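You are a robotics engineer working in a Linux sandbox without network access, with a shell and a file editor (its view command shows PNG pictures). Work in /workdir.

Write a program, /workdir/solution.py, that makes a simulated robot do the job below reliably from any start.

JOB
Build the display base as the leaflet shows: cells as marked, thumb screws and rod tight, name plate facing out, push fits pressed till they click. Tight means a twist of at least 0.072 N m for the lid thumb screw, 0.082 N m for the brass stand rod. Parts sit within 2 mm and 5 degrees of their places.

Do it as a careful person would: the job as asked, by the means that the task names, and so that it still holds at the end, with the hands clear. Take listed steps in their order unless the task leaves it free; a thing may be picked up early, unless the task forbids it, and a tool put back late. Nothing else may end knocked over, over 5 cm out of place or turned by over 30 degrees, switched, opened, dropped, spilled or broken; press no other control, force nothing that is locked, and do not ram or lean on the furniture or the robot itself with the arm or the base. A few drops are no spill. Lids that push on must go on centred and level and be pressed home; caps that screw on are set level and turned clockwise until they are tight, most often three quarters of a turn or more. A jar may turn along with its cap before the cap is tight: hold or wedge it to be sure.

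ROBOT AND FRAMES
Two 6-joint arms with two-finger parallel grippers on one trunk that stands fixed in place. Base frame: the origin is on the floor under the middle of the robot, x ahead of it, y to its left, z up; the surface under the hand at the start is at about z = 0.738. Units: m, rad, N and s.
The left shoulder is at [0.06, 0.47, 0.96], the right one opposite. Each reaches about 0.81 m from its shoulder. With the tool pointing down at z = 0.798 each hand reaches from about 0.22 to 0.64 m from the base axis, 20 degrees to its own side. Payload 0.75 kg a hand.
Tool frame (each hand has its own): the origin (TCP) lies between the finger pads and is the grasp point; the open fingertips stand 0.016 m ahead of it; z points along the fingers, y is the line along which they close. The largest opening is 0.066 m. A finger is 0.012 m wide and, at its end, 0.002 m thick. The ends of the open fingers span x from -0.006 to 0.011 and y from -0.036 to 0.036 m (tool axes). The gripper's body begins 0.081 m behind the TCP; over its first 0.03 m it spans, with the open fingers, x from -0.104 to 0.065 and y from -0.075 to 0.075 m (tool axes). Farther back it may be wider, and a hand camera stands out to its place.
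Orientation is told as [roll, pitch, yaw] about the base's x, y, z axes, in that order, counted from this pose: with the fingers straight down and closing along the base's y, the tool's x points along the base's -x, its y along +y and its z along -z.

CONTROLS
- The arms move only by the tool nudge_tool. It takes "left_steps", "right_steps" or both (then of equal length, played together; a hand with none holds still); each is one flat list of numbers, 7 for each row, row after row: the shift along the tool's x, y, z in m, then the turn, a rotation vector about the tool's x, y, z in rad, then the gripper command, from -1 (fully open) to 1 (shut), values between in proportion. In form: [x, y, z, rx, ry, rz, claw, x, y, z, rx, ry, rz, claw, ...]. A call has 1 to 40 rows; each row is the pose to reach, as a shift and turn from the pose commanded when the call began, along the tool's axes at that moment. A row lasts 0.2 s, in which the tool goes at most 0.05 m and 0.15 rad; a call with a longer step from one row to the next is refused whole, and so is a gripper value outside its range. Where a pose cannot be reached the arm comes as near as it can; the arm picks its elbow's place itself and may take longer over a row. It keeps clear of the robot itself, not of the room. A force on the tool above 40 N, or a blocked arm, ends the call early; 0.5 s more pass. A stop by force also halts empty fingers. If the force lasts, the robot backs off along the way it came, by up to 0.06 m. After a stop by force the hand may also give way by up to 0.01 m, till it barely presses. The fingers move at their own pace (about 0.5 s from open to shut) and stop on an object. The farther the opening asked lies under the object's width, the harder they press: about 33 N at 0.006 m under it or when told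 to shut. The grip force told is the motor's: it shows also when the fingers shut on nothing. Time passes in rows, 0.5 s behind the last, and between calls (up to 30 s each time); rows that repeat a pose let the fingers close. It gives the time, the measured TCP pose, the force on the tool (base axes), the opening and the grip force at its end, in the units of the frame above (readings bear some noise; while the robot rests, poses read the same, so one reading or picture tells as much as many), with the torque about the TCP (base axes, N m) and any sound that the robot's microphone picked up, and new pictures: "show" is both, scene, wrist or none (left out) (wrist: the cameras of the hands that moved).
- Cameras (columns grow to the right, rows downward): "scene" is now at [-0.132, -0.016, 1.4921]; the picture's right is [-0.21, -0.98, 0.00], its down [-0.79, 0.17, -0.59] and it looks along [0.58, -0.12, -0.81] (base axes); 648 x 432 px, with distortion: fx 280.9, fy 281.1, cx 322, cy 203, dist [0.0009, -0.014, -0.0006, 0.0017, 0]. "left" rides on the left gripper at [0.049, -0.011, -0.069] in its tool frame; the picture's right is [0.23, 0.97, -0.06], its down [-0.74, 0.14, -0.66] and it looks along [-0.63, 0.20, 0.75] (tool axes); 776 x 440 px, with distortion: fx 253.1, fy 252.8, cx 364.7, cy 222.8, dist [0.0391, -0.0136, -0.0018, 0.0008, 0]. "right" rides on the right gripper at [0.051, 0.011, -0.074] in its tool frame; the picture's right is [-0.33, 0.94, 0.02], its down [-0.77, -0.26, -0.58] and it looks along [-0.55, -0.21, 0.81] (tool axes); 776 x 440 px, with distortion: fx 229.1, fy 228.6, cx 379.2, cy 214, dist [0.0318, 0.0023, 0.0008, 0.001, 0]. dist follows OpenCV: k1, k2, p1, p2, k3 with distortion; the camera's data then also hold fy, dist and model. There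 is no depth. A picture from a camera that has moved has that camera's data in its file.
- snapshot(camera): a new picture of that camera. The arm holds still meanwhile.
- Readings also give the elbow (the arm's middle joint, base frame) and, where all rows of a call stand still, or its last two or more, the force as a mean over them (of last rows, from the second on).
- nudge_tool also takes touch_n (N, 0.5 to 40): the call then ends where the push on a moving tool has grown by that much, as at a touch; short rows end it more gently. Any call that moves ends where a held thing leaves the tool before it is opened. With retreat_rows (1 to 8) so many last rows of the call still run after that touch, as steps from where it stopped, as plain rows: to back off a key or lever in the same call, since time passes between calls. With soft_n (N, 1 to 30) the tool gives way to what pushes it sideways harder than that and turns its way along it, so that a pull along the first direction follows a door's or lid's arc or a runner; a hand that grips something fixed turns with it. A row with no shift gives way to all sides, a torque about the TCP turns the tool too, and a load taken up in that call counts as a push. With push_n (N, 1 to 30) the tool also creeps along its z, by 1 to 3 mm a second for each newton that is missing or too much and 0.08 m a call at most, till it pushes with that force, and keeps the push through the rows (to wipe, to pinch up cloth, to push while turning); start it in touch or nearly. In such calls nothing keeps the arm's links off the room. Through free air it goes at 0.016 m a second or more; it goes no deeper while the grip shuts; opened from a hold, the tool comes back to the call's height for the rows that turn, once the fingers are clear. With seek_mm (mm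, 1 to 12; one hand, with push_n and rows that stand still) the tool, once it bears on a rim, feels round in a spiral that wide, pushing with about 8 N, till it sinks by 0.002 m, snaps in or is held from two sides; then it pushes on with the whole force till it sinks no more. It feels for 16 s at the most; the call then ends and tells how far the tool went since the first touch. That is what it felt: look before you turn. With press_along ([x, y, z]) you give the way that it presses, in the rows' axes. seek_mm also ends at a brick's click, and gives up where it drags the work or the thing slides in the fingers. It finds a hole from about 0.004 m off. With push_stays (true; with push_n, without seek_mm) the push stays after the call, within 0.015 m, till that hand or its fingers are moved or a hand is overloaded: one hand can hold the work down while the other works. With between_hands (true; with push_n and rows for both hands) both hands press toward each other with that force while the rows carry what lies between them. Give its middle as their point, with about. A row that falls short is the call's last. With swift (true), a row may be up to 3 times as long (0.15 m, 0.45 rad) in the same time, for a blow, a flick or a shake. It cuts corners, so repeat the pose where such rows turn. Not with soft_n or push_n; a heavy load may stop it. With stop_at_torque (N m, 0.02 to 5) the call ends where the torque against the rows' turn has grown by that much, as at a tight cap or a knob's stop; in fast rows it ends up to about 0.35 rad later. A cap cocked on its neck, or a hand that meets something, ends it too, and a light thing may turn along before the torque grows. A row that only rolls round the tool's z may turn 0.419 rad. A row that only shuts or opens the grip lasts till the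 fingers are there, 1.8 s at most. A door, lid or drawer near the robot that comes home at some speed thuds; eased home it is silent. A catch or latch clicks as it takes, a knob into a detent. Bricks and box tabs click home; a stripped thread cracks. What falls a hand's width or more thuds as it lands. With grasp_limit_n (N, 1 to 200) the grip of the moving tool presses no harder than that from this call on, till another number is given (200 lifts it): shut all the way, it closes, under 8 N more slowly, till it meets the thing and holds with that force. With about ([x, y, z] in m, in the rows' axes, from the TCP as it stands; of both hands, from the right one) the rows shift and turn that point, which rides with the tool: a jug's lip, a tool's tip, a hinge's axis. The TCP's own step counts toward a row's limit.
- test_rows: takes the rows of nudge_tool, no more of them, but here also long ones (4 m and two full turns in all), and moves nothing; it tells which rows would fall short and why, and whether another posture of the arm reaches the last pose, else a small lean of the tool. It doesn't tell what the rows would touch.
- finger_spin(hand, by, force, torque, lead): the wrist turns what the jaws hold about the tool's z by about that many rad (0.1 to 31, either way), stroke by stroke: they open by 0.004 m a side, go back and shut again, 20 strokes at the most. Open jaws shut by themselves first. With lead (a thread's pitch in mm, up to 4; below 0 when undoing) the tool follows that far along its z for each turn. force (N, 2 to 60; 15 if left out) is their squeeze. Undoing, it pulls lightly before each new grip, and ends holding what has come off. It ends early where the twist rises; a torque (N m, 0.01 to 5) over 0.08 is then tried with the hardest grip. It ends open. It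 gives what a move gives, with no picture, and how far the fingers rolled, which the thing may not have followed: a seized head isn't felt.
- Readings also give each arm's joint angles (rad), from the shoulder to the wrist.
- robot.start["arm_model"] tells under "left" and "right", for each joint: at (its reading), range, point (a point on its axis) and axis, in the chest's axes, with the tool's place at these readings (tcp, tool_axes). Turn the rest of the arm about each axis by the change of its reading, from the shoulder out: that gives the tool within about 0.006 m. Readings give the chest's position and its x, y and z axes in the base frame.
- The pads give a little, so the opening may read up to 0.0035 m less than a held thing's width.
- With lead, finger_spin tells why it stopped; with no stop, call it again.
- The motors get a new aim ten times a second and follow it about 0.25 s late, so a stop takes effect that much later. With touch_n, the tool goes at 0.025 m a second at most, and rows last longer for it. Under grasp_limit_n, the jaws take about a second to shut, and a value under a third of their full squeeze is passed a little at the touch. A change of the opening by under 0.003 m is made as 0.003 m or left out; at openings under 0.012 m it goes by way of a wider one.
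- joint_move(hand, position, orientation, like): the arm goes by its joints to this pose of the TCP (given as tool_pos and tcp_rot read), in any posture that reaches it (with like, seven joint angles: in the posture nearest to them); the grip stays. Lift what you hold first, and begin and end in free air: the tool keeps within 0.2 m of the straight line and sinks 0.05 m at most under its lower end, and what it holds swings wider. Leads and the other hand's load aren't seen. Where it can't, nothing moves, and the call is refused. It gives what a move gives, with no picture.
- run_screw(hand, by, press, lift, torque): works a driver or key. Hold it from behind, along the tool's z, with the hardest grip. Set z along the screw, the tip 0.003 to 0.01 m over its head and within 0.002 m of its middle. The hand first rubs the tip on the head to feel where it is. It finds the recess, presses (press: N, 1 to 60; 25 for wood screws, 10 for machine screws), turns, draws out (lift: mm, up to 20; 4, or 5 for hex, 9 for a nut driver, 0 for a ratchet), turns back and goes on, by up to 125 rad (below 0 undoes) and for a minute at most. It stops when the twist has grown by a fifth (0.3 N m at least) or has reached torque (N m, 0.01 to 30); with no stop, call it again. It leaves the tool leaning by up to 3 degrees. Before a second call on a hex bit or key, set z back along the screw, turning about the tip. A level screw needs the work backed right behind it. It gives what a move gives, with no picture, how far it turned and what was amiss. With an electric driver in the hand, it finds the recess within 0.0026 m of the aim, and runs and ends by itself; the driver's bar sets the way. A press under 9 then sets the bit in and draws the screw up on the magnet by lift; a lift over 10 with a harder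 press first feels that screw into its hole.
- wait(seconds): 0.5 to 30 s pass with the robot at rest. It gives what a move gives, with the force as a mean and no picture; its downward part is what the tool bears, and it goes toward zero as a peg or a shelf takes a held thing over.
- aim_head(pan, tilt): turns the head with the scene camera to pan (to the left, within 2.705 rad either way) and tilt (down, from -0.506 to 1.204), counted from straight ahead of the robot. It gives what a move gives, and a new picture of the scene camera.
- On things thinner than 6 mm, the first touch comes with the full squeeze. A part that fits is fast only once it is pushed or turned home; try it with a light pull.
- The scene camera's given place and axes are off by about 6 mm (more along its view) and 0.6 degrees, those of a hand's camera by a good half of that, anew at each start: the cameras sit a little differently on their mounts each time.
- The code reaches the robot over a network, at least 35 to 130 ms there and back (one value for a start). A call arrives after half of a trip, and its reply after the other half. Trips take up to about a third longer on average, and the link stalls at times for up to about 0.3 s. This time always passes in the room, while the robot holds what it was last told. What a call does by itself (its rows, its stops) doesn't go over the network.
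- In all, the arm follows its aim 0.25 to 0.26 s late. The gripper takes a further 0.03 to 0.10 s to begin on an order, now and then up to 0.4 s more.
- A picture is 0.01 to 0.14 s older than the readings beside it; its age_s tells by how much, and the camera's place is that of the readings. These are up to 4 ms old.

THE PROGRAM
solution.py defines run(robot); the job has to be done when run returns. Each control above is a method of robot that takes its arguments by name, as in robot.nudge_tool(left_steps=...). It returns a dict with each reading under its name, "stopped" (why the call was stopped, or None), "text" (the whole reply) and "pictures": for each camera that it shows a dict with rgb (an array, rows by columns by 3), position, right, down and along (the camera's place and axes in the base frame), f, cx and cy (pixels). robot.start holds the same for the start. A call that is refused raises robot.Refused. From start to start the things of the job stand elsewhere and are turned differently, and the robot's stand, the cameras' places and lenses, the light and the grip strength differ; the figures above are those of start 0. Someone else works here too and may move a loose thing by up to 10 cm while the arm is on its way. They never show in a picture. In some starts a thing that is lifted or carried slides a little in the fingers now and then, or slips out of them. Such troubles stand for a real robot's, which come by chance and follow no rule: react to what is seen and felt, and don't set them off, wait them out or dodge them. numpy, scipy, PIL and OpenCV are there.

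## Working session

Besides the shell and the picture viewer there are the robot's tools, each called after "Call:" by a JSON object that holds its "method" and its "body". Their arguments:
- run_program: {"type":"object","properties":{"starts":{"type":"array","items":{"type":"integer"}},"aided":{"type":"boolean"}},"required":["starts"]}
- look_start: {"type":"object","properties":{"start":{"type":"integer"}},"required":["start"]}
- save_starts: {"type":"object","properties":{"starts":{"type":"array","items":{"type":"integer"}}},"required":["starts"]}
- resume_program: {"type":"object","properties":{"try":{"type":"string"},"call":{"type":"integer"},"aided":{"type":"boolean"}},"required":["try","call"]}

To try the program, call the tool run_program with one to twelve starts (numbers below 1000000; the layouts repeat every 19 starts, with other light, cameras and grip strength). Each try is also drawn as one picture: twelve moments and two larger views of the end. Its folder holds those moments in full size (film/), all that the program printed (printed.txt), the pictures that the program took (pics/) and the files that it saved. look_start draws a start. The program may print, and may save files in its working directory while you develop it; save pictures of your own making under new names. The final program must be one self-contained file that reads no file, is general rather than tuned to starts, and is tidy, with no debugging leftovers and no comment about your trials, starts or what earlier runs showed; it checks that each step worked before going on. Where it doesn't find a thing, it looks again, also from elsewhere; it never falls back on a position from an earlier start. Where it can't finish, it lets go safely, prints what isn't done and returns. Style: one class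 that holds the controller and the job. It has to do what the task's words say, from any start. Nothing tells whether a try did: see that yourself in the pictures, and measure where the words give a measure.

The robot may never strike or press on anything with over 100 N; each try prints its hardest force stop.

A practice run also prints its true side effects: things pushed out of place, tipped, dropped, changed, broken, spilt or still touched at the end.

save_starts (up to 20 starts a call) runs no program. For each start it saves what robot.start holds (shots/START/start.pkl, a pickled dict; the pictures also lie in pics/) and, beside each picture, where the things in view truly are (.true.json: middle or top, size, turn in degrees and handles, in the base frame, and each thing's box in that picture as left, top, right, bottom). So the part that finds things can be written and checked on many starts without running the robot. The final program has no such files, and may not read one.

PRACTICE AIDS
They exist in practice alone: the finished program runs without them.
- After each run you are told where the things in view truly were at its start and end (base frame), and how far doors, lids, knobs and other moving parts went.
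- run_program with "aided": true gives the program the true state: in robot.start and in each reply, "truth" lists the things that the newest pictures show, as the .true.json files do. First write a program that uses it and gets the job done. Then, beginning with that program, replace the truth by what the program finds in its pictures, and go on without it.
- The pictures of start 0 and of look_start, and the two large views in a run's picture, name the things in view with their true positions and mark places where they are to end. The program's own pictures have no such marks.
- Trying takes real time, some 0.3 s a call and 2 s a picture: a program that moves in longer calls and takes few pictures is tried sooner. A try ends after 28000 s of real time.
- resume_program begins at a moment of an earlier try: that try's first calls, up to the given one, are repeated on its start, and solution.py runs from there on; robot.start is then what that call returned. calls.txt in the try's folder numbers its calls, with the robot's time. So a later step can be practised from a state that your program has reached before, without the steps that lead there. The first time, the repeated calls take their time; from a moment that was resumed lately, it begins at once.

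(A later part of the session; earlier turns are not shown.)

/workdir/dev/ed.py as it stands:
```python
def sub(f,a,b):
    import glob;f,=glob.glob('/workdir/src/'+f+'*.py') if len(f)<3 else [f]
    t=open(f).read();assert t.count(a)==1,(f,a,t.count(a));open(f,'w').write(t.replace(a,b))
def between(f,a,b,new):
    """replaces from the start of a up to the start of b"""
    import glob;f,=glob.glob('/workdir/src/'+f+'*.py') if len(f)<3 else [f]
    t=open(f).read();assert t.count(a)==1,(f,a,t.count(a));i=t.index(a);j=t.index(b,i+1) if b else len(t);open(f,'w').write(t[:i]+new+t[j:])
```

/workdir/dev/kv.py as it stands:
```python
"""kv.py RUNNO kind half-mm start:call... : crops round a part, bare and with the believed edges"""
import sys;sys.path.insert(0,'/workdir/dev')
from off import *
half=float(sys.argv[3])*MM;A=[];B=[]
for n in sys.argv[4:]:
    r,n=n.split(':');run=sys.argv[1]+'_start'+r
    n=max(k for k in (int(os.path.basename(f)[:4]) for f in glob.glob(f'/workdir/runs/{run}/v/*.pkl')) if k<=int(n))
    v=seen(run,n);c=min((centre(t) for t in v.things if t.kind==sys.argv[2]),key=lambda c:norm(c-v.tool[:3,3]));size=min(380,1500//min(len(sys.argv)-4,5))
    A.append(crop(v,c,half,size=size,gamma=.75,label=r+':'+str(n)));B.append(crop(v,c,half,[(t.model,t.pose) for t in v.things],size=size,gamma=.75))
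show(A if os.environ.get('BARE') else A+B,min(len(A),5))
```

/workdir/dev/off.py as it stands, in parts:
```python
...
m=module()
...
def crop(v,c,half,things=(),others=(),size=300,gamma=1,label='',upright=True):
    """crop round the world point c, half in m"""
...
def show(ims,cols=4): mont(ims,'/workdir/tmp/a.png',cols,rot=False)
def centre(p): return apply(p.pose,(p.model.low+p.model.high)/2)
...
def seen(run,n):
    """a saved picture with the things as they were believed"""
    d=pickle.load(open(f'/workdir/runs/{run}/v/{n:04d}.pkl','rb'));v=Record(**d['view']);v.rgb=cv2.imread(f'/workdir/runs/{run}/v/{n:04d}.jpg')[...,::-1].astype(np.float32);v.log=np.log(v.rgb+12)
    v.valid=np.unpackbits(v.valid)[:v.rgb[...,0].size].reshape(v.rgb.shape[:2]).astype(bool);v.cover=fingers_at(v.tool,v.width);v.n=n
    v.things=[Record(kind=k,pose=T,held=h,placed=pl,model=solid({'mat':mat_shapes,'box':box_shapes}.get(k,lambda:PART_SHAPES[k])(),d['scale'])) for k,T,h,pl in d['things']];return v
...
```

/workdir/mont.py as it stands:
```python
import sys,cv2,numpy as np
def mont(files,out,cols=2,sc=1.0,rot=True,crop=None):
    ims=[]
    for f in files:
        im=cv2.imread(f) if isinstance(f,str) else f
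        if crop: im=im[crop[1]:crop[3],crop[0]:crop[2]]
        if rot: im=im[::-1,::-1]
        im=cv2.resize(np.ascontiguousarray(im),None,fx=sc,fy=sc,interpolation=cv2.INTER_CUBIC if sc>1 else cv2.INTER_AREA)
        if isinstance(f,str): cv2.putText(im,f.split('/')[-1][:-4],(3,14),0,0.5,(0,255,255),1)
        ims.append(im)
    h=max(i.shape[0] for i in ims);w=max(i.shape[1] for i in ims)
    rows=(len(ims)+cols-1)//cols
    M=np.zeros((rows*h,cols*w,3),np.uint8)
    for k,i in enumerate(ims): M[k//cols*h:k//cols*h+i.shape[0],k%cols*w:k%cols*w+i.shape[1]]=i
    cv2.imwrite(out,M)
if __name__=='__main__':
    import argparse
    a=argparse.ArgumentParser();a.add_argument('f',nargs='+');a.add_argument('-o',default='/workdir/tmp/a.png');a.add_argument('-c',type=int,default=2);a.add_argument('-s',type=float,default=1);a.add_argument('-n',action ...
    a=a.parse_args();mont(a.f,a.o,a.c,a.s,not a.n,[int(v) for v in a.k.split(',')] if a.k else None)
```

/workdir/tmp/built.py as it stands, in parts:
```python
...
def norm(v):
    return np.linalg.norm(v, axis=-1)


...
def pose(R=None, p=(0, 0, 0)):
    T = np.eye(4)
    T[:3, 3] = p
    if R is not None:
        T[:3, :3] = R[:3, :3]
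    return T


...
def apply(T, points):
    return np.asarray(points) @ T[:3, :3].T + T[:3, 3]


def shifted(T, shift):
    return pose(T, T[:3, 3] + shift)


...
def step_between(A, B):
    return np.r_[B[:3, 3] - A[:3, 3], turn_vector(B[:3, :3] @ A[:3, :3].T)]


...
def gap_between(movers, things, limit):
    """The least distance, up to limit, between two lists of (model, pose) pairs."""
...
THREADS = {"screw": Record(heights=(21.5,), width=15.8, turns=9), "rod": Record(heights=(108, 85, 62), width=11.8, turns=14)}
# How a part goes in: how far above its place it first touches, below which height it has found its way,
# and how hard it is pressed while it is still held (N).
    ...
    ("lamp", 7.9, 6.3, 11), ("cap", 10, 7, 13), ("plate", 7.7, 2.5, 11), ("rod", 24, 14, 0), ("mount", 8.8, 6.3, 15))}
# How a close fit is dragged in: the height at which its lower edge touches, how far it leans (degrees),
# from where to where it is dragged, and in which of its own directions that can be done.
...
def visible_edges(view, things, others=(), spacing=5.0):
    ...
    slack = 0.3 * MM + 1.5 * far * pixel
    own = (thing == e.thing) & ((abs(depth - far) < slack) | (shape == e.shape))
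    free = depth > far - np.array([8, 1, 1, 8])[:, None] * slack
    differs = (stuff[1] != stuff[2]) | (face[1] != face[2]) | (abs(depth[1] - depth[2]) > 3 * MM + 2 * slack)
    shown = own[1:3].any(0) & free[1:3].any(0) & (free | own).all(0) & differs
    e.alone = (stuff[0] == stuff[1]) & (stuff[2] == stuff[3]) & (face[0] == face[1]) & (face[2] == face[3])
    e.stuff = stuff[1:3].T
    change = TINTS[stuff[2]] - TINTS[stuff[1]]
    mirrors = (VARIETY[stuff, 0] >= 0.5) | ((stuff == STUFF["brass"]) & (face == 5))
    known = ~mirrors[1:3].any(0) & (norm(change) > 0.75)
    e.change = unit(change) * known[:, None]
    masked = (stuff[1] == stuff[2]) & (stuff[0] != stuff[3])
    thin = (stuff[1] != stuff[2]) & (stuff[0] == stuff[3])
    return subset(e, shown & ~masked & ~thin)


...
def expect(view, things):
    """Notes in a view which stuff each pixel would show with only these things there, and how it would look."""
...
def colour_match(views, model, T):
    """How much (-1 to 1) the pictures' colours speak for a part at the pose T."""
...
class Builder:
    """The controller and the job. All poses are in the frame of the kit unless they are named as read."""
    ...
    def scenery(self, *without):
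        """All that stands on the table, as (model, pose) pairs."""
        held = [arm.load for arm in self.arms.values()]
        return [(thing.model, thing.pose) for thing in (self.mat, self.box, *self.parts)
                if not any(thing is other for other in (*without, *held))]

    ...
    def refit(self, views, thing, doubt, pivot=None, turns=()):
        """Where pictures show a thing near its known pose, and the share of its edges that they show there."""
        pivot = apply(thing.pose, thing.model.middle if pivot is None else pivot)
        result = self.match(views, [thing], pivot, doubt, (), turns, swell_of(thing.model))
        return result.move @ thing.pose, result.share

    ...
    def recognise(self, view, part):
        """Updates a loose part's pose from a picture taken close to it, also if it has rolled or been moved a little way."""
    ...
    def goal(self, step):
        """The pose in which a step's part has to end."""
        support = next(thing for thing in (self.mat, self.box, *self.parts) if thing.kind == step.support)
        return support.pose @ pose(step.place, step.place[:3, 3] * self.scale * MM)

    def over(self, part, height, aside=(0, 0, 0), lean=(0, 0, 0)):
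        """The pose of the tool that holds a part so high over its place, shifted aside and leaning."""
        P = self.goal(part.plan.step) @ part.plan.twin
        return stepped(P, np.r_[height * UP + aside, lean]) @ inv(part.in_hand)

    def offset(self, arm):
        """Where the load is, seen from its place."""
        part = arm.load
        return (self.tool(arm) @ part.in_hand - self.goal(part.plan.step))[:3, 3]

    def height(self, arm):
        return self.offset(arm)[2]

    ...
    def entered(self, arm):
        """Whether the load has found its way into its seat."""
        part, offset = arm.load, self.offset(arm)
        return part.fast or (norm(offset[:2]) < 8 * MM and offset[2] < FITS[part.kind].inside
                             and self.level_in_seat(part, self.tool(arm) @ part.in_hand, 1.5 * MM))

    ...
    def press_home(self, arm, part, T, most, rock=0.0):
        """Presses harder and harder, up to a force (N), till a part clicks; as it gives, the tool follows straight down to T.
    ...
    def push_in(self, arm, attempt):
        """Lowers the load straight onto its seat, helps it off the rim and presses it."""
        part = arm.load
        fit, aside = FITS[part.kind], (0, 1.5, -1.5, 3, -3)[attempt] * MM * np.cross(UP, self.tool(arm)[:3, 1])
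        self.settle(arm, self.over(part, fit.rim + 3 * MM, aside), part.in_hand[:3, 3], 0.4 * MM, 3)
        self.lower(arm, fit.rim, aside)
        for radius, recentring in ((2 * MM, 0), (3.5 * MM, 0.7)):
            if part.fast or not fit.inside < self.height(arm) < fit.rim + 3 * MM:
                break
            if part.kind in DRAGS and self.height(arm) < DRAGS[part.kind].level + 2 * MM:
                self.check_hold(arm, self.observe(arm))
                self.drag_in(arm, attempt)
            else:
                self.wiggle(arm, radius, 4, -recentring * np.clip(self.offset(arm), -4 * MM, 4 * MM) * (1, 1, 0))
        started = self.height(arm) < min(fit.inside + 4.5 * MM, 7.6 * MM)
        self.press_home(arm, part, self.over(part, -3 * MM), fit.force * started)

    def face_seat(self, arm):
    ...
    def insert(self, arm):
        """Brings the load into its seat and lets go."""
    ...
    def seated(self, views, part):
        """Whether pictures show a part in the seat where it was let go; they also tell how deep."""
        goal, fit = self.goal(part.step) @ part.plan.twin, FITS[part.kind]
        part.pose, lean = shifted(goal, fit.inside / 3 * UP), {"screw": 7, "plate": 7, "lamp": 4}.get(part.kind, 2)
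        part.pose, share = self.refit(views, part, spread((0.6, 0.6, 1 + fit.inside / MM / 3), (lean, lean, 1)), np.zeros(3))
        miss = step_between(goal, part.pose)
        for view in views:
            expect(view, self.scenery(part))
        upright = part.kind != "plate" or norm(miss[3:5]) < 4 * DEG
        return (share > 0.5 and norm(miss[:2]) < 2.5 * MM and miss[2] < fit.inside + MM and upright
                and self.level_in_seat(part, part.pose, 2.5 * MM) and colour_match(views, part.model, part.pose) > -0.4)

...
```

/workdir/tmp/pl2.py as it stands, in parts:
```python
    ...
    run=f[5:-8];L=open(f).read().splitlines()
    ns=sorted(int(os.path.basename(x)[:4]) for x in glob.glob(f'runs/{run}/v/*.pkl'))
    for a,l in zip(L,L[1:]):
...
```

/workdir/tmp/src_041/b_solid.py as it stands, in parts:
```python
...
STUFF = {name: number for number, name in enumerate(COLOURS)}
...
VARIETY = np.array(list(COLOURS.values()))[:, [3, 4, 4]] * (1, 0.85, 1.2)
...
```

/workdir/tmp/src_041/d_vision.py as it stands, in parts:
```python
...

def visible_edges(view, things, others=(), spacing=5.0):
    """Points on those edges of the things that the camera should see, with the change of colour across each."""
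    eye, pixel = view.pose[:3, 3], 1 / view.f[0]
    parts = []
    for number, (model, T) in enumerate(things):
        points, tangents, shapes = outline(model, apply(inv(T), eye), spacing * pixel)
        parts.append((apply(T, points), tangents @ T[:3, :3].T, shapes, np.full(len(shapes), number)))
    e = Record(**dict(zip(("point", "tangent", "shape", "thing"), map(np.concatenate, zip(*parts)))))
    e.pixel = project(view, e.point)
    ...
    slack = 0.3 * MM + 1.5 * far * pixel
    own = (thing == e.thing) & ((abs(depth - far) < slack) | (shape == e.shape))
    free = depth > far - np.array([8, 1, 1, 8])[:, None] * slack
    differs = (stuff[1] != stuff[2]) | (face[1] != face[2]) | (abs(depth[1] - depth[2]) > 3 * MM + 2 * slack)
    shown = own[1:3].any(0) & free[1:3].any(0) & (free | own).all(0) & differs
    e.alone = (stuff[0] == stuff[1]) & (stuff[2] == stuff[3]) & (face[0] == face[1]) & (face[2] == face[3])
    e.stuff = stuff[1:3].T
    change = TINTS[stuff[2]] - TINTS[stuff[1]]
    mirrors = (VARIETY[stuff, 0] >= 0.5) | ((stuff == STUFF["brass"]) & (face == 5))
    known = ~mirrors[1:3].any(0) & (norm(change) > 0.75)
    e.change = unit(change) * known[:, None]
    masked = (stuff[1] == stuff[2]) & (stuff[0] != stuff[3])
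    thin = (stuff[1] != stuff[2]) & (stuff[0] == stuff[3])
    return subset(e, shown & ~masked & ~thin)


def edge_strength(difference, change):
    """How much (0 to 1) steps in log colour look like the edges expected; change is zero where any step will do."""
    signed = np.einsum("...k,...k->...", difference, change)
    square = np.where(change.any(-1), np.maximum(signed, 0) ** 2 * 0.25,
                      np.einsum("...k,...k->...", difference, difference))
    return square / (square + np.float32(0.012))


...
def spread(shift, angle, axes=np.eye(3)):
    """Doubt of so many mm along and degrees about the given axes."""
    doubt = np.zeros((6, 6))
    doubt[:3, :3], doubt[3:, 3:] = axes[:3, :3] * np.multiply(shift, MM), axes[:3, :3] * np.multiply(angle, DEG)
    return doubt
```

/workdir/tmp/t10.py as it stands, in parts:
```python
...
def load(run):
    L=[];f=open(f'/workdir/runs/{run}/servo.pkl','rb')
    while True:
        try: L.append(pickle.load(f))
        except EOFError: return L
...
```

```bash
cd /workdir && export OMP_NUM_THREADS=1 OPENBLAS_NUM_THREADS=1 && sed -n '/^def expect(/,$p' src/e_find.py && python dev/kv.py 042 plate 55 21:273 21:275 22:89 25:107 83:154
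```

```text
def expect(view, things):
    """Notes in a view which stuff each pixel would show with only these things there, and how it would look."""
    rows, columns = view.valid.shape
    view.grid = np.stack(np.meshgrid(np.arange(0.0, columns, 2), np.arange(0.0, rows, 2)), -1)
    hits = cast([*things, *view.cover], view.pose[:3, 3], rays_through(view, view.grid.reshape(-1, 2)))
    view.depth, view.stuff = (a.reshape(view.grid.shape[:2]) for a in hits[:2])
    view.depth[ndimage.binary_dilation(view.stuff == STUFF["finger"], iterations=5) | ~view.valid[::2, ::2]] = 0
    view.tints = TINTS.astype(np.float32)
    for name, affected in (("mat", slice(None)), ("table", STUFF["table"])):
        sample = view.log[::2, ::2][(view.stuff == STUFF[name]) & (view.depth > 0) & (view.depth < 0.45)]
        if len(sample) > 200:
            view.tints[affected] += np.median(sample, 0) - view.tints[STUFF[name]]


def expect_too(view, model, T):
    """Adds one more thing to what a view is expected to show."""
    frame = project(view, apply(T, model.frame))
    near = ((view.grid >= frame.min(0)) & (view.grid <= frame.max(0))).all(-1)
    depth, stuff = cast([(model, T)], view.pose[:3, 3], rays_through(view, view.grid[near]))[:2]
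    view.stuff[near] = np.where(depth < view.depth[near], stuff, view.stuff[near])
    view.depth[near] = np.minimum(depth, view.depth[near])


def likeness(view, colours, stuff):
    """The log likelihood that log colours belong to a stuff."""
    red, green, blue = np.moveaxis(np.maximum(colours, colours[..., 1:2] - 1.1) - view.tints[stuff], -1, 0)
    odd = (np.stack([green, red - green, blue - green], -1) / VARIETY[stuff]) ** 2
    return -4 * np.log1p(odd.sum(-1) / 5) - np.log(VARIETY[stuff]).sum(-1)


def evidence(view, pixels, stuffs):
    """How much (-1 to 1) pixels speak for the likeliest of some stuffs rather than for what is expected there."""
    colours = at_pixels(view.log, pixels)
    best = np.max([likeness(view, colours, stuff) for stuff in stuffs], 0)
    rival = np.maximum(likeness(view, colours, at_pixels(view.stuff, pixels / 2)), 0)
    return np.tanh((best - rival) / 3)


def in_sight(view, points, pixels):
    return at_pixels(view.depth, pixels / 2) > norm(points - view.pose[:3, 3]) - 4 * MM


def colour_match(views, model, T):
    """How much (-1 to 1) the pictures' colours speak for a part at the pose T."""
    marks = [np.zeros(3)]
    for view in views:
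        frame = project(view, apply(T, model.frame))
        pixels = np.stack(np.meshgrid(*np.linspace(frame.min(0), frame.max(0), 26).T), -1).reshape(-1, 2)
        depth, stuff = cast([(model, T)], view.pose[:3, 3], rays_through(view, pixels))[:2]
        shown = (depth < at_pixels(view.depth, pixels / 2) + 2 * MM) & (stuff != STUFF["unknown"])
        marks.append(evidence(view, pixels[shown], [stuff[shown]]))
    return np.concatenate(marks).mean()


def coloured_spots(views, kind, model, things):
    """The places just above the known things at which all pictures show a part's main colour."""
    pitch, size = 3 * MM, np.sort(model.high - model.low)
    x, y = np.meshgrid(np.arange(-0.53, 0.53, pitch), np.arange(-0.23, 0.26, pitch))
    floor = np.stack([x, y, np.minimum(ground(things, np.stack([x, y, 0 * x], -1)), 0.04)], -1)
    floor[..., 2] = ndimage.grey_opening(floor[..., 2], 13)
    points = floor + np.array(MAIN_COLOURS[kind][1])[:, None, None, None] * MM * UP
    total, count = np.zeros((2, *points.shape[:-1]), np.float32)
    for view in views:
        close = norm(floor[..., :2] - view.pose[:2, 3]) < 1.3 * view.pose[2, 3]
        pixels = project(view, points[:, close])
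        seen = in_sight(view, points[:, close], pixels)
        total[:, close] += seen * at_pixels(view.marks, pixels / 2)
        count[:, close] += seen
    sure = np.maximum(total / (count + 0.4), 0).max(0)
    too_wide = ndimage.uniform_filter(sure, int((2 * size[1] + 0.02) / pitch)) > 0.45
    sure *= ~ndimage.maximum_filter(too_wide, int((2 * size[1] + 0.05) / pitch))
    blobs = ndimage.gaussian_filter(sure, 0.22 * size[1] / pitch) - ndimage.gaussian_filter(sure, size[1] / pitch)
    peaks = (blobs == ndimage.maximum_filter(blobs, 9)) & (blobs > 0.02)
    return floor[peaks][np.argsort(-blobs[peaks])[:10]]


def rough_pose(views, poses, model, body, spot, slack):
    """The pose near a spot in which points of a part cover the most pixels of their colour; slack lets it rise and lean."""
    random = np.random.default_rng(int(10 * slack))
    extent = norm(np.ptp(apply(poses[0], model.frame), axis=0)[:2])
    sizes = np.array([0.17 * extent, 0.17 * extent, 5 * MM * slack, 5 * DEG * slack, 5 * DEG * slack, 15 * DEG])
    poses = np.array(poses) @ pose(p=model.middle)
    guesses = np.c_[random.normal(size=(1200, 6)), random.integers(len(poses), size=1200)]
    for jitter, keep in ((0.6, 25), (0.35, 12), (0.2, 8), (0.1, 5), (0, 1)):
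        T = poses[guesses[:, 6].astype(int)]
        T[:, :3, :3] = Rotation.from_rotvec(guesses[:, 3:6] * sizes[3:]).as_matrix() @ T[:, :3, :3]
        T[:, :3, 3] += spot + guesses[:, :3] * sizes[:3]
        points = (body - model.middle) @ T[:, :3, :3].transpose(0, 2, 1) + T[:, None, :3, 3]
        score = sum(at_pixels(view.marks, project(view, points) / 2).mean(1) for view in views) / len(views)
        best = np.argsort(0.004 * (guesses[:, 2:5] ** 2).sum(1) - score)[:keep]
        guesses = np.r_[guesses[best], guesses[random.choice(best, 300)] + random.normal(size=(300, 7)) * np.r_[[jitter] * 6, 0]]
    return T[best[0]] @ pose(p=-model.middle), score[best[0]]


def merit(views, kind, model, things, T, share):
    """Scores a pose of a loose part by its edges, its colours and whether it rests on something; about 1 is sure."""
    gap = 0 if kind == "rod" else gap_between([(model, T)], things, 0.01)
    return share + 0.5 * min(colour_match(views, model, T), 0.55) - 0.06 * max(abs(gap) / MM - 1.2, 0)


def part_at(views, kind, model, things, spot):
    """The best pose for a part near a spot, with its score."""
    body = np.concatenate([wire_frame(shape) for shape in PART_SHAPES[kind] if shape.stuff in MAIN_COLOURS[kind][0]])
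    body = (body.mean(0) + (body - body.mean(0)) * np.random.default_rng(0).uniform(0.7, 1, (len(body), 1))) * model.unit
    body = np.random.default_rng(0).permutation(body)[:70]
    best = Record(score=0.0, pose=None)
    for slack, (number, face) in itertools.product((0.2, 1.0, 0.7), enumerate(FACES[kind])):
        guess, hint = rough_pose(views, rest_poses(kind, model, face, 24), model, body, spot, slack)
        middle = apply(guess, model.middle)
        doubt = spread((2.5, 2.5, 3.5 * slack), (6 * slack, 6 * slack, 5))
        turns = 1 if SYMMETRY[kind] > 1 and abs(face[2, 2]) > 0.99 else 8 if kind in STUBBY and hint > 0 else 2
        for yaw in np.arange(turns * (hint > -0.2)) * 2 * math.pi / turns:
            T = pose(turn(yaw * guess[:3, :3] @ face[2]), middle) @ pose(p=-middle) @ guess
            for rough in (1, 0.4):
                result = fit(views, [(model, T)], things, middle, rough * doubt, 2.5, swell=swell_of(model))
                T = result.move @ T
                if result.share < 0.35:
                    break
            else:
                score = merit(views, kind, model, things, T, result.share) - 0.1 * bool(number)
                if score > best.score + 0.02:
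                    best = Record(score=score, pose=T)
        if best.score > 1.08 or (slack == 1 and number == len(FACES[kind]) - 1 and best.score < 0.3):
            break
    return best


def find_parts(views, kind, model, things, wanted):
    """Up to so many loose parts of one kind among the things that the views expect, the surest first."""
    for view in views:
        view.marks = evidence(view, view.grid, [STUFF[name] for name in MAIN_COLOURS[kind][0]]) * (view.depth > 0)
        if kind == "plate":
            view.marks = (view.marks + 2 * ndimage.maximum_filter(view.marks, 3)) / 3
    chosen = []
    for spot in coloured_spots(views, kind, model, things):
        above = spot + MAIN_COLOURS[kind][1][-1] * MM * UP
        near = sorted((view for view in views if in_sight(view, above, project(view, above))),
                      key=lambda view: norm(view.pose[:3, 3] - spot))[:7]
        find = near and part_at(near, kind, model, things, spot)
        if find and find.score:
            rivals = [other for other in chosen if gap_between([(model, find.pose)], [(model, other.pose)], MM) < -1.2 * MM
                      or norm(apply(find.pose, model.middle) - apply(other.pose, model.middle)) < 0.01]
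            if all(find.score > other.score for other in rivals):
                chosen = [other for other in chosen if not any(other is rival for rival in rivals)] + [find]
        if sum(find.score > 1 for find in chosen) >= wanted:
            break
    return sorted(chosen, key=lambda find: -find.score)


SURVEY_SPOTS = ((60, -20), (20, 100), (30, -120), (190, -110), (330, -110), (420, -20), (320, 80), (170, 90), (80, 0))
```

View /workdir/tmp/a.png

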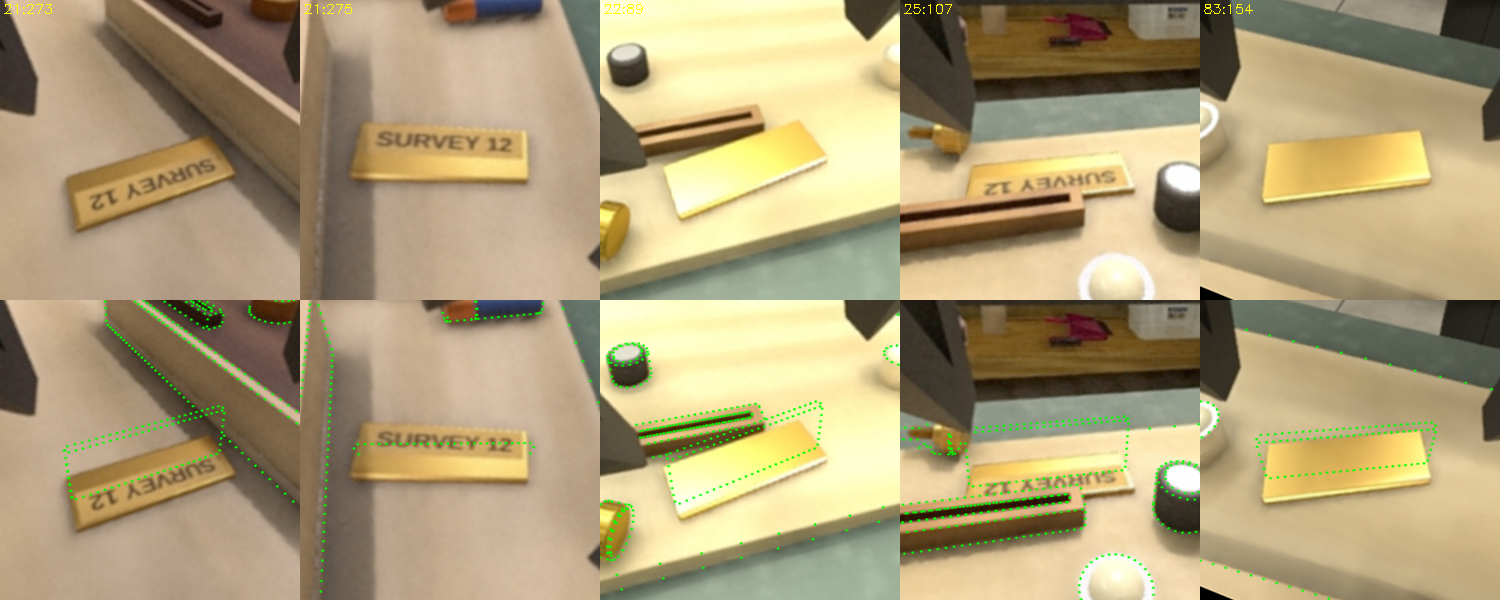

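```bash
cd /workdir && export OMP_NUM_THREADS=1 OPENBLAS_NUM_THREADS=1 && cat > tmp/pl3.py <<'E'
import sys;sys.path.insert(0,'/workdir/dev')
from off import *
np.set_printoptions(precision=1,suppress=True)
old=m.merit
def mer(views,kind,model,things,T,share):
    s=old(views,kind,model,things,T,share);print('   merit %.2f share %.2f col %.2f gap %.1f'%(s,share,colour_match(views,model,T),1e3*gap_between([(model,T)],things,.01)),apply(T,model.middle)*1e3,'nz %.2f'%T[2,1]);return s
if os.environ.get('V'): m.merit=mer
ims=[]
for a in sys.argv[1:]:
    r,n=a.split(':');v=seen('042_start'+r,int(n));print(a)
    b=Builder.__new__(Builder);b.mat,b.box,*b.parts=v.things;b.arms={}
    p=[t for t in v.things if t.kind=='plate'][0];p.read=False
    try: b.recognise(v,p);print(' ->',centre(p)*1e3,'nz %.2f'%p.pose[2,1])
    except Setback as e: print(' ->',e)
    ims.append(crop(v,centre(p),.055,[(p.model,p.pose)],b.scenery(p),gamma=.75,label=a))
show(ims,5)
E
V=1 python tmp/pl3.py 21:273 22:89 25:107 83:154
```

```text
21:273
   merit 0.88 share 0.60 col 0.67 gap -1.2 [ 46.7 -95.7  11.2] nz 0.03
   merit 0.21 share 0.34 col -0.25 gap -0.1 [ 32.2 -93.   11.3] nz -0.01
   merit 0.23 share 0.36 col -0.25 gap -0.0 [ 32.4 -92.3  11.4] nz -0.00
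 -> [ 46.7 -95.7  11.2] nz 0.03
22:89
   merit 0.32 share 0.39 col -0.13 gap -0.1 [ 254.4 -139.6   11.6] nz 0.08
   merit 0.25 share 0.30 col -0.09 gap -0.1 [ 256.8 -137.7   11.4] nz -0.00
   merit 0.26 share 0.30 col -0.08 gap -0.1 [ 257.3 -137.5   11.4] nz -0.00
   merit 0.56 share 0.63 col -0.09 gap -1.6 [ 256.6 -133.1    0.5] nz 1.00
   merit 0.58 share 0.64 col -0.09 gap -1.4 [ 256.5 -133.2    0.6] nz 1.00
   merit 0.42 share 0.42 col 0.22 gap -3.1 [ 256.1 -125.2    4.2] nz 0.19
   merit 0.42 share 0.42 col 0.22 gap -3.1 [ 256.1 -125.2    4.2] nz -0.19
   merit 0.44 share 0.39 col 0.08 gap -1.0 [ 247.6 -127.6   11.6] nz -0.36
   merit 0.44 share 0.39 col 0.08 gap -1.0 [ 247.6 -127.6   11.6] nz 0.36
   merit 0.32 share 0.45 col -0.19 gap -1.7 [ 251.8 -114.8    3.7] nz -0.96
   merit 0.33 share 0.47 col -0.19 gap -2.0 [ 250.8 -115.3    3.9] nz -0.96
   merit 0.12 share 0.38 col -0.23 gap -3.7 [ 254.7 -115.9    3.8] nz 0.93
   merit 0.40 share 0.40 col 0.09 gap -1.8 [ 248.8 -132.     9.8] nz -0.02
   merit 0.38 share 0.38 col 0.07 gap -1.9 [ 249.5 -131.9    9.7] nz 0.02
   merit 0.66 share 0.71 col -0.09 gap -1.0 [ 256.2 -133.4    0.8] nz 1.00
   merit 0.66 share 0.70 col -0.09 gap -1.0 [ 256.3 -133.4    0.8] nz 1.00
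   merit 0.37 share 0.42 col 0.14 gap -3.1 [ 250.2 -128.7    5.7] nz 0.05
   merit 0.37 share 0.42 col 0.14 gap -3.1 [ 250.2 -128.7    5.7] nz -0.05
   merit 0.44 share 0.47 col 0.13 gap -2.7 [ 248.2 -129.2    7. ] nz -0.03
   merit 0.44 share 0.47 col 0.13 gap -2.7 [ 248.2 -129.2    7. ] nz 0.03
   merit 0.28 share 0.47 col -0.35 gap -1.4 [ 250.3 -118.7    7.8] nz 0.96
   merit 0.17 share 0.48 col -0.52 gap -1.9 [ 236.2 -137.4    1.6] nz 1.00
   merit 0.26 share 0.51 col -0.48 gap -1.4 [ 238.7 -137.     1.6] nz 1.00
 -> the plate is not where it was
25:107
   merit 0.29 share 0.51 col -0.44 gap -0.3 [ 202.9 -126.9   10.8] nz -0.01
   merit -0.02 share 0.26 col -0.57 gap -0.1 [ 202.2 -131.6   11.1] nz 0.00
   merit -0.06 share 0.22 col -0.58 gap -0.0 [ 202.1 -132.3   11.1] nz 0.00
   merit 0.15 share 0.41 col -0.50 gap -1.3 [ 230.9 -130.4   11.3] nz 0.02
   merit 0.25 share 0.50 col -0.49 gap -1.3 [ 231.  -130.5   11.3] nz -0.02
   merit 0.18 share 0.44 col -0.40 gap -2.1 [ 211.4 -118.2    0.2] nz -1.00
   merit 0.18 share 0.41 col -0.42 gap -1.5 [ 206.8 -118.5    0.4] nz -1.00
   merit -0.13 share 0.50 col -0.77 gap -5.3 [162.  -35.3   5.7] nz -0.05
   merit -0.13 share 0.50 col -0.77 gap -5.3 [162.  -35.3   5.7] nz 0.05
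   merit 0.16 share 0.45 col -0.60 gap -1.0 [ 209.2 -101.1   10.6] nz 0.00
   merit 0.16 share 0.45 col -0.60 gap -1.0 [ 209.2 -101.1   10.6] nz -0.00
   merit 0.36 share 0.49 col -0.24 gap -1.3 [ 202.7 -122.     0.6] nz -1.00
   merit 0.33 share 0.48 col -0.26 gap -1.5 [ 202.7 -122.3    0.5] nz -1.00
   merit 0.29 share 0.57 col -0.54 gap -1.3 [ 209.9 -113.7    1. ] nz 1.00
   merit 0.35 share 0.92 col -0.40 gap -7.5 [ 212.3 -110.4    0. ] nz -0.23
   merit 0.35 share 0.92 col -0.40 gap -7.5 [ 212.3 -110.4    0. ] nz 0.23
   merit 0.24 share 0.68 col -0.23 gap -6.5 [ 204.  -134.4   -3. ] nz -0.92
   merit 0.04 share 0.53 col -0.23 gap -7.5 [ 201.9 -133.7   -3.5] nz -0.89
   merit 0.46 share 0.90 col -0.45 gap -4.8 [ 210.7 -109.7    0.2] nz -0.19
   merit 0.46 share 0.90 col -0.45 gap -4.8 [ 210.7 -109.7    0.2] nz 0.19
   merit 0.41 share 0.84 col -0.71 gap -2.4 [141.  -46.6   1.8] nz 1.00
   merit 0.28 share 0.69 col -0.72 gap -2.1 [141.1 -46.9   2. ] nz 1.00
   merit -0.04 share 0.58 col -0.83 gap -4.6 [153.3 -68.9  -0.7] nz 0.31
   merit -0.04 share 0.58 col -0.83 gap -4.6 [153.3 -68.9  -0.7] nz -0.31
   merit 0.15 share 0.90 col -0.83 gap -6.7 [157.3 -41.2  -1.7] nz 0.04
   merit 0.02 share 0.90 col -0.73 gap -9.7 [156.3 -39.6  -3.7] nz -0.07
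 -> the plate is not where it was
83:154
   merit 0.66 share 0.43 col 0.46 gap -0.2 [  17.5 -103.4   11.7] nz 0.05
   merit 0.40 share 0.29 col 0.22 gap -0.0 [  19.  -106.8   11.7] nz -0.00
   merit 0.40 share 0.29 col 0.22 gap -0.0 [  19.7 -106.5   11.7] nz -0.00
   merit 0.65 share 0.44 col 0.45 gap -1.4 [  20.1 -103.6   11. ] nz -0.01
   merit 0.65 share 0.44 col 0.45 gap -1.4 [  20.1 -103.6   11. ] nz 0.01
   merit 0.78 share 0.56 col 0.49 gap -1.6 [  20.5 -107.1    0.9] nz -1.00
   merit 0.77 share 0.55 col 0.48 gap -1.6 [  20.7 -107.1    0.9] nz -1.00
   merit 0.73 share 0.50 col 0.49 gap -1.4 [  20.6 -107.4    0.5] nz 1.00
   merit 0.72 share 0.50 col 0.44 gap -1.4 [  22.6 -106.4    0.6] nz 1.00
   merit -0.02 share 0.38 col 0.45 gap -11.6 [  23.9 -111.2   -0.7] nz 0.01
   merit -0.02 share 0.38 col 0.45 gap -11.6 [  23.9 -111.2   -0.7] nz -0.01
   merit 0.46 share 0.71 col -0.49 gap -1.3 [185.6 -61.3   0.6] nz -1.00
 -> the plate is not where it was
```

```bash
cd /workdir && sed -n '/^def cast/,/^def [a-z_]*(.*):$/p' src/b_solid.py | head -70; grep -n "brass\|\"mat\"" src/b_solid.py; grep -h "fit plate" runs/042_*/log.txt runs/036_start21/log.txt | awk '{printf "%s ", $4}'
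```

```text
def cast_one(model, origin, rays):
    """Where rays from one point enter the shapes of a model: ray, distance, shape and face of each hit."""
    to_middle = model.middles - origin
    along = rays @ to_middle.T
    ray, shape = np.nonzero(((to_middle ** 2).sum(1) - along ** 2 < model.radii ** 2) & (along > -model.radii))
    enter, leave, face = np.zeros(len(ray)), np.zeros(len(ray)), np.zeros(len(ray), int)
    boxy = shape < model.blocks
    if boxy.any():
        slope = np.einsum("nfk,nk->nf", model.normals[shape[boxy]], rays[ray[boxy]]) + 1e-15
        reach = (model.offsets - model.normals @ origin)[shape[boxy]] / slope
        entering = np.where(slope < 0, reach, -np.inf)
        enter[boxy], face[boxy] = entering.max(1), entering.argmax(1)
        leave[boxy] = np.where(slope > 0, reach, np.inf).min(1)
    if not boxy.all():
        drums, d = model.drums[shape[~boxy] - model.blocks], rays[ray[~boxy]] + 1e-15
        off = origin[:2] - drums[:, :2]
        a, b = (d[:, :2] ** 2).sum(1), (d[:, :2] * off).sum(1)
        square = b * b - a * ((off ** 2).sum(1) - drums[:, 2] ** 2)
        root = np.sign(square) * np.sqrt(abs(square))
        ends = (drums[:, 3:] - origin[2]) / d[:, 2:]
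        enter[~boxy] = np.maximum((-b - root) / a, ends.min(1))
        leave[~boxy] = np.minimum((-b + root) / a, ends.max(1))
        face[~boxy] = np.where((-b - root) / a > ends.min(1), 6, 4 + ends.argmin(1))
    hit = (enter < leave) & (enter > 0)
    return ray[hit], enter[hit], shape[hit], face[hit]


def cast(things, origin, rays):
6:    "mat": (215, 185, 135, 0.2, 0.035), "pine": (185, 150, 108, 0.33, 0.06), "beech": (180, 128, 82, 0.33, 0.06),
8:    "finger": (30, 29, 27, 0.3, 0.08), "holder": (62, 58, 54, 0.3, 0.1), "brass": (155, 108, 35, 0.45, 0.16),
0.97 0.99 0.90 0.87 0.54 0.81 0.96 0.66 0.71 0.95 0.92 0.36 0.69 0.42 0.56 0.83 0.99 0.98 0.99 0.99 0.98 0.94 0.96 0.98 0.94 0.54 0.77 0.73 0.72 1.00 1.00 0.92 0.86 0.44 0.95 0.95 0.69 0.88 0.50 0.98 0.97 0.96 0.99 0.99 0.99 0.85 0.79 0.38 0.65 0.75 0.81 0.99 0.99 0.98 0.90 0.99 0.94 0.91 0.45 0.92 0.90 0.83 0.66 0.93 1.00 0.91 0.70 0.74 0.57 0.53 0.76 0.72 0.87 0.92 0.86 0.98 0.97 0.96 0.97 0.58 0.86 0.50 0.74 0.75 0.59 0.87 0.94 1.00 0.96 0.97 0.94 1.00 0.61 1.00 0.93 0.70 0.68 0.32 0.79 0.90 0.87 0.97 0.98 0.94 0.42 0.36 0.47 0.95 0.79 0.61 1.00 1.00 0.36 0.46 0.77 0.82 0.54 0.95 0.98 0.81 0.62 0.87 0.89 0.98 0.82 0.77 0.85 0.78 0.69 0.90 0.87 0.90 0.84 1.00 0.96 0.97 
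```

```bash
cd /workdir && export OMP_NUM_THREADS=1 OPENBLAS_NUM_THREADS=1 && cat > tmp/pl4.py <<'E'
import sys;sys.path.insert(0,'/workdir/dev')
from off import *
import inspect
np.set_printoptions(precision=1,suppress=True)
src=open('/workdir/src/d_vision.py').read();i=src.index('def visible_edges');j=src.index('def edge_strength')
def variant(a,b):
    t=src[i:j];assert a in t;exec(t.replace(a,b),vars(m));return m.visible_edges
A='((stuff == STUFF["brass"]) & (face == 5))'
VAR=[variant(A,A),variant(A,'((stuff == STUFF["brass"]) & (face != 6))')]
ims=[];R=[]
for run in sorted(glob.glob('runs/042_*'))+['runs/036_start21','runs/036_start25']:
    run=run[5:]
    for f in sorted(glob.glob(f'runs/{run}/v/*.pkl')):
        d=pickle.load(open(f,'rb'));P=[t for t in d['things'] if t[0]=='plate' and not t[2] and abs(t[1][2,1])>.9 and norm(t[1][:2,3]-d['view']['tool'][:2,3])<.1]
        if not P: continue
        v=seen(run,int(f[-8:-4]));b=Builder.__new__(Builder);b.mat,b.box,*b.parts=v.things;b.arms={};p=[t for t in v.things if t.kind=='plate'][0];out=[]
        expect(v,b.scenery(p))
        for fn in VAR:
            m.visible_edges=fn;T,s=b.refit([v],p,spread((4,4,.7),(2,2,8)));out.append(s)
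        R.append(out+[colour_match([v],p.model,T)])
        if len(ims)<20: ims.append(crop(v,centre(p),.045,[(p.model,T)],b.scenery(p),gamma=.75,label='%s:%d %.2f %.2f c%.2f'%(run[-2:],v.n,*R[-1])))
print(np.mean(R,0).round(2).tolist(),len(R));show(ims,5)
E
python tmp/pl4.py
```

```text
[0.82, 0.96, 0.61] 50
```

View /workdir/tmp/a.png

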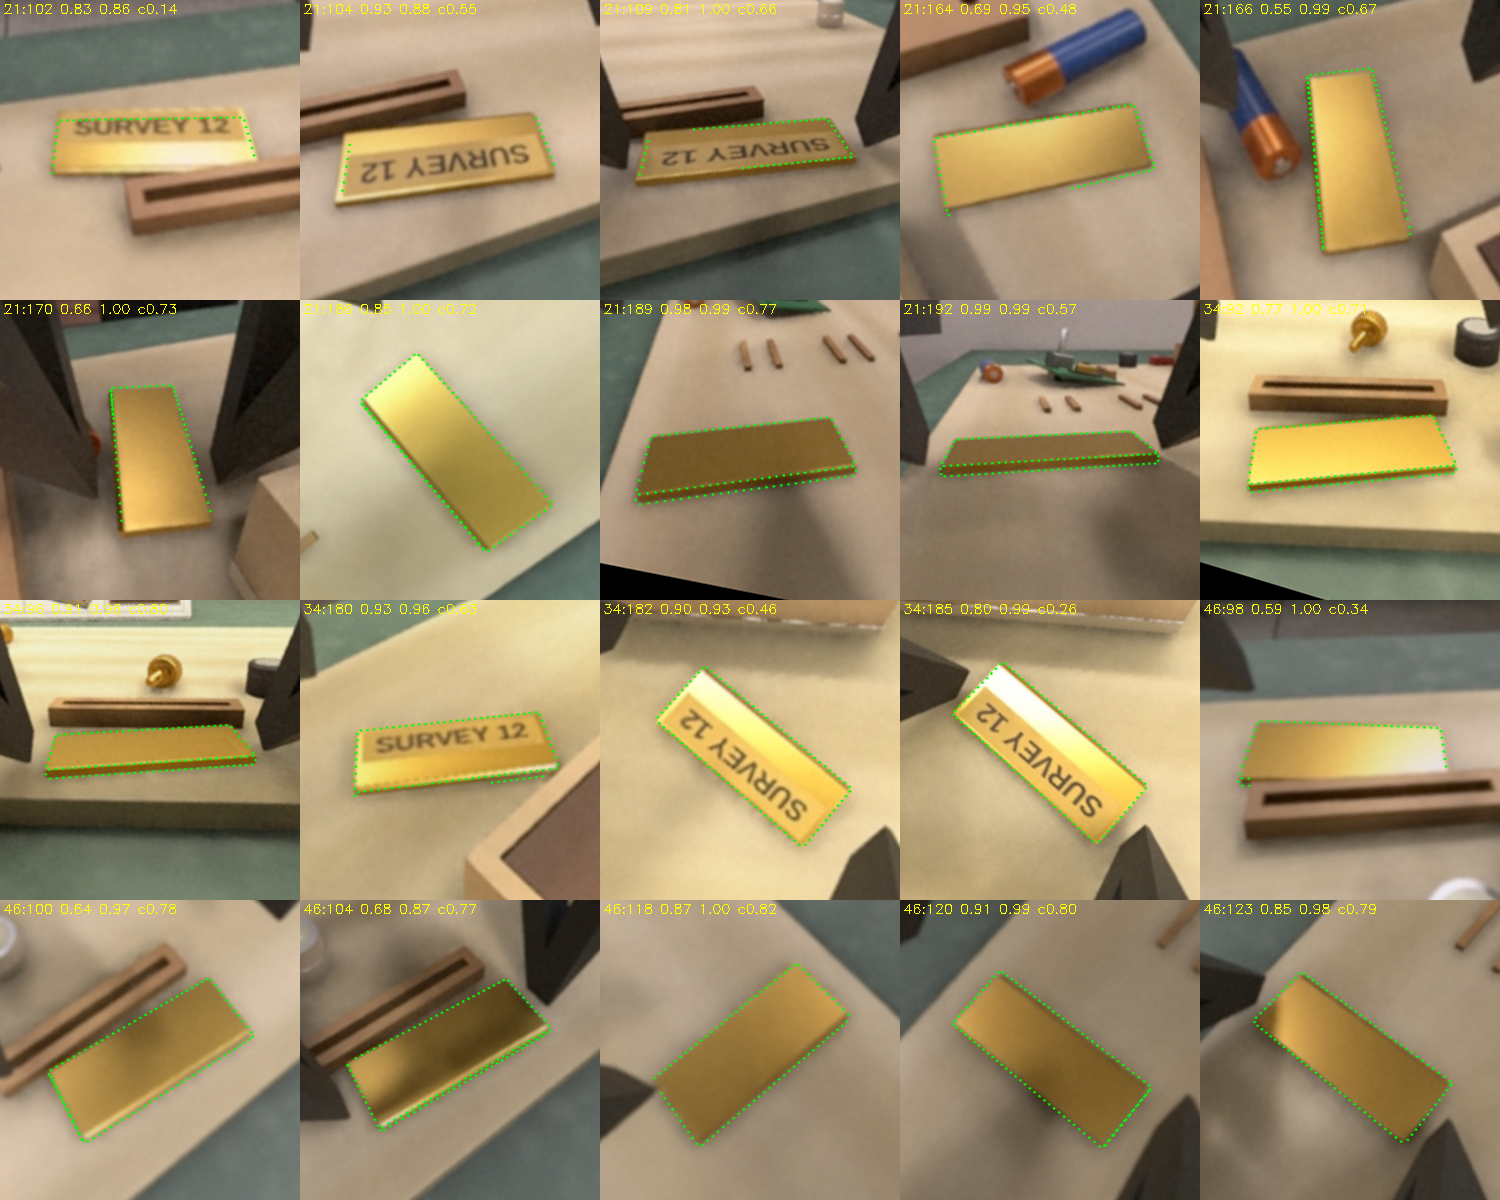

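```bash
cd /workdir && export OMP_NUM_THREADS=1 OPENBLAS_NUM_THREADS=1 && cp -r src tmp/src_042 && sed -n '/^def cast(/,/^def [a-bd-z]/p' src/b_solid.py | head -24 && PYTHONPATH=dev python - <<'E'
from ed import *
sub('d','''    mirrors = (VARIETY[stuff, 0] >= 0.5) | ((stuff == STUFF["brass"]) & (face == 5))
''','''    lying = np.array([abs(T[2, 1]) > 0.7 and model.blocks > 0 for model, T in things])[e.thing]
    mirrors = (VARIETY[stuff, 0] >= 0.5) | ((stuff == STUFF["brass"]) & ((face == 5) | lying))
''')
between('c','# How a part goes in:','# How a close fit is dragged in','''# How a part goes in: how far above its place it first touches, below which heights it may be pressed and has found its way,
# and how hard it is pressed while it is still held (N).
FITS = {kind: Record(rim=rim * MM, started=started * MM, inside=inside * MM, force=force) for kind, rim, started, inside, force in (
    ("cell", 8.7, 7.6, 6.5, 9), ("board", 6, 7.6, 3.5, 27), ("flasher", 5.5, 6.5, 2, 27), ("lid", 16.5, 6.5, 2, 6),
    ("screw", 12.3, 9, 9, 0), ("lamp", 7.9, 7.6, 6.3, 11), ("cap", 10, 7.6, 7, 13), ("plate", 7.7, 3.3, 2.5, 11),
    ("rod", 24, 14, 14, 0), ("mount", 8.8, 7.6, 6.3, 15))}
''')
sub('q','''        started = self.height(arm) < min(fit.inside + 4.5 * MM, 7.6 * MM)
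        self.press_home(arm, part, self.over(part, -3 * MM), fit.force * started)
''','''        self.press_home(arm, part, self.over(part, -3 * MM), fit.force * (self.height(arm) < fit.started))
''')
between('q','''        part.pose, lean = shifted(goal, fit.inside / 3 * UP)''','''        miss = step_between(goal, part.pose)''','''        part.pose, lean = shifted(goal, fit.inside / 3 * UP), {"screw": 7, "lamp": 4}.get(part.kind, 2)
        doubt, tips, least = spread((0.6, 0.6, 1 + fit.inside / MM / 3), (lean, lean, 1)), (), 0.5
        if part.kind == "plate":
            doubt, tips, least = spread((2, 0.6, 3), (7, 7, 1)), np.outer((-7 * DEG, 7 * DEG), goal[:3, 1]), 0.75
        part.pose, share = self.refit(views, part, doubt, np.zeros(3), tips)
''')
sub('q','''        upright = part.kind != "plate" or norm(miss[3:5]) < 4 * DEG
        return (share > 0.5 and''','''        upright = part.kind != "plate" or (norm(miss[3:5]) < 4 * DEG and miss[2] > -5 * MM)
        return (share > least and''')
sub('q','''        return part.fast or (norm(offset[:2]) < 8 * MM and offset[2]''','''        return part.fast or (norm(offset[:2]) < (4 if part.kind == "plate" else 8) * MM and offset[2]''')
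E
python tmp/pl3.py 21:273 22:89 25:107 83:154; grep -h "ENTERED" runs/040_*/log.txt runs/039_*/log.txt| grep -E "TRUE \[ ?-3[0-9]\.[0-9]* +-[34][0-9]" | cut -c1-60 | awk '{printf "%s | ", $0}' | sed 's/ENTERED//g;s/  */ /g'
```

```text
def cast(things, origin, rays):
    """The nearest hit of each ray among (model, pose) pairs: distance, stuff, face, thing and shape."""
    depth = np.full(len(rays), 9.0)
    (stuff, face), (thing, piece) = np.zeros((2, len(rays)), int), np.full((2, len(rays)), -1)
    for number, (model, T) in enumerate(things):
        ray, far, shape, side = cast_one(model, apply(inv(T), origin), rays @ T[:3, :3])
        order = np.argsort(-far)
        order = order[far[order] < depth[ray[order]]]
        ray, shape = ray[order], shape[order]
        depth[ray], stuff[ray], face[ray], thing[ray], piece[ray] = far[order], model.stuff[shape], side[order], number, shape
    return depth, stuff, face, thing, piece


def outline(model, eye, pitch):
21:273
 -> [ 46.7 -95.7  11.2] nz 0.03
22:89
 -> [ 256.4 -133.3    0.7] nz 1.00
25:107
 -> [ 202.3 -128.6    1.6] nz -1.00
83:154
 -> [  20.4 -107.1    0.8] nz -1.00
[125] True [-0.7 -0.9 0.1 0.2 0.4 0.1] TRUE [-35 | [174] True [ 0.7 -0. 0.6 1.1 -0.4 0. ] TRUE [-33 | [108] True [-0.8 0.3 -2.7 0.1 1.1 -0.2] TRUE [-35 | [156] True [-1.7 0.6 -1.6 -0.3 1.5 -0.1] TRUE [-35 | [96] True [-0.5 -0.9 -1.1 -0.3 -0.3 -0. ] TRUE [-35. | [143] True [-0.9 0.5 -0.8 0.7 0.6 -0.6] TRUE [-35 | [102] True [-0.9 0.8 -2. 1. 0.1 -0.8] TRUE [-36 | [164] True [-0.7 0.6 -1.5 -0. -1.2 0. ] TRUE [-35 | [109] True [-1. 0.7 -1.5 -0.1 0.1 -0. ] TRUE [-34 | [163] True [-0.6 -0.3 1.2 0.8 0.3 -0.8] TRUE [-34 | [134] True [-0.8 0.6 -2.4 -0.4 0. 0.3] TRUE [-34 | [184] True [-0.1 -0.3 -0.9 -0.3 0.6 -0. ] TRUE [-34 | [101] True [-0.2 0.2 -0.9 0.4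 0.2 -0.3] TRUE [-34 | [149] True [-0.4 0.2 0.4 -0.1 0.2 0.2] TRUE [-34 | [103] True [-0.3 0.5 -1.9 0.1 -0.2 0. ] TRUE [-35 | [151] True [-0.4 1. -0.3 0.4 0.3 -0. ] TRUE [-35 | [708] True [ 0.7 -0.1 -1.5 -0.2 -1.8 -0.2] TRUE [-36 | [567] True [-0. 0.2 -2.2 -0.3 -0.1 -0.1] TRUE [-35 | [636] True [ 0.4 -0.6 1.9 0.2 -0.2 0.4] TRUE [-37 | [698] True [-0.7 0.6 0.1 0.2 1.2 0.3] TRUE [-35 | [609] True [-0.9 0.7 -1.5 -0.4 0.3 -0.3] TRUE [-35 | [584] True [-0.4 0.1 -1.1 -0.1 1. 0.3] TRUE [-35 | [606] True [-1.8 0.8 -1.7 0.1 2.3 0.5] TRUE [-35 | 
```

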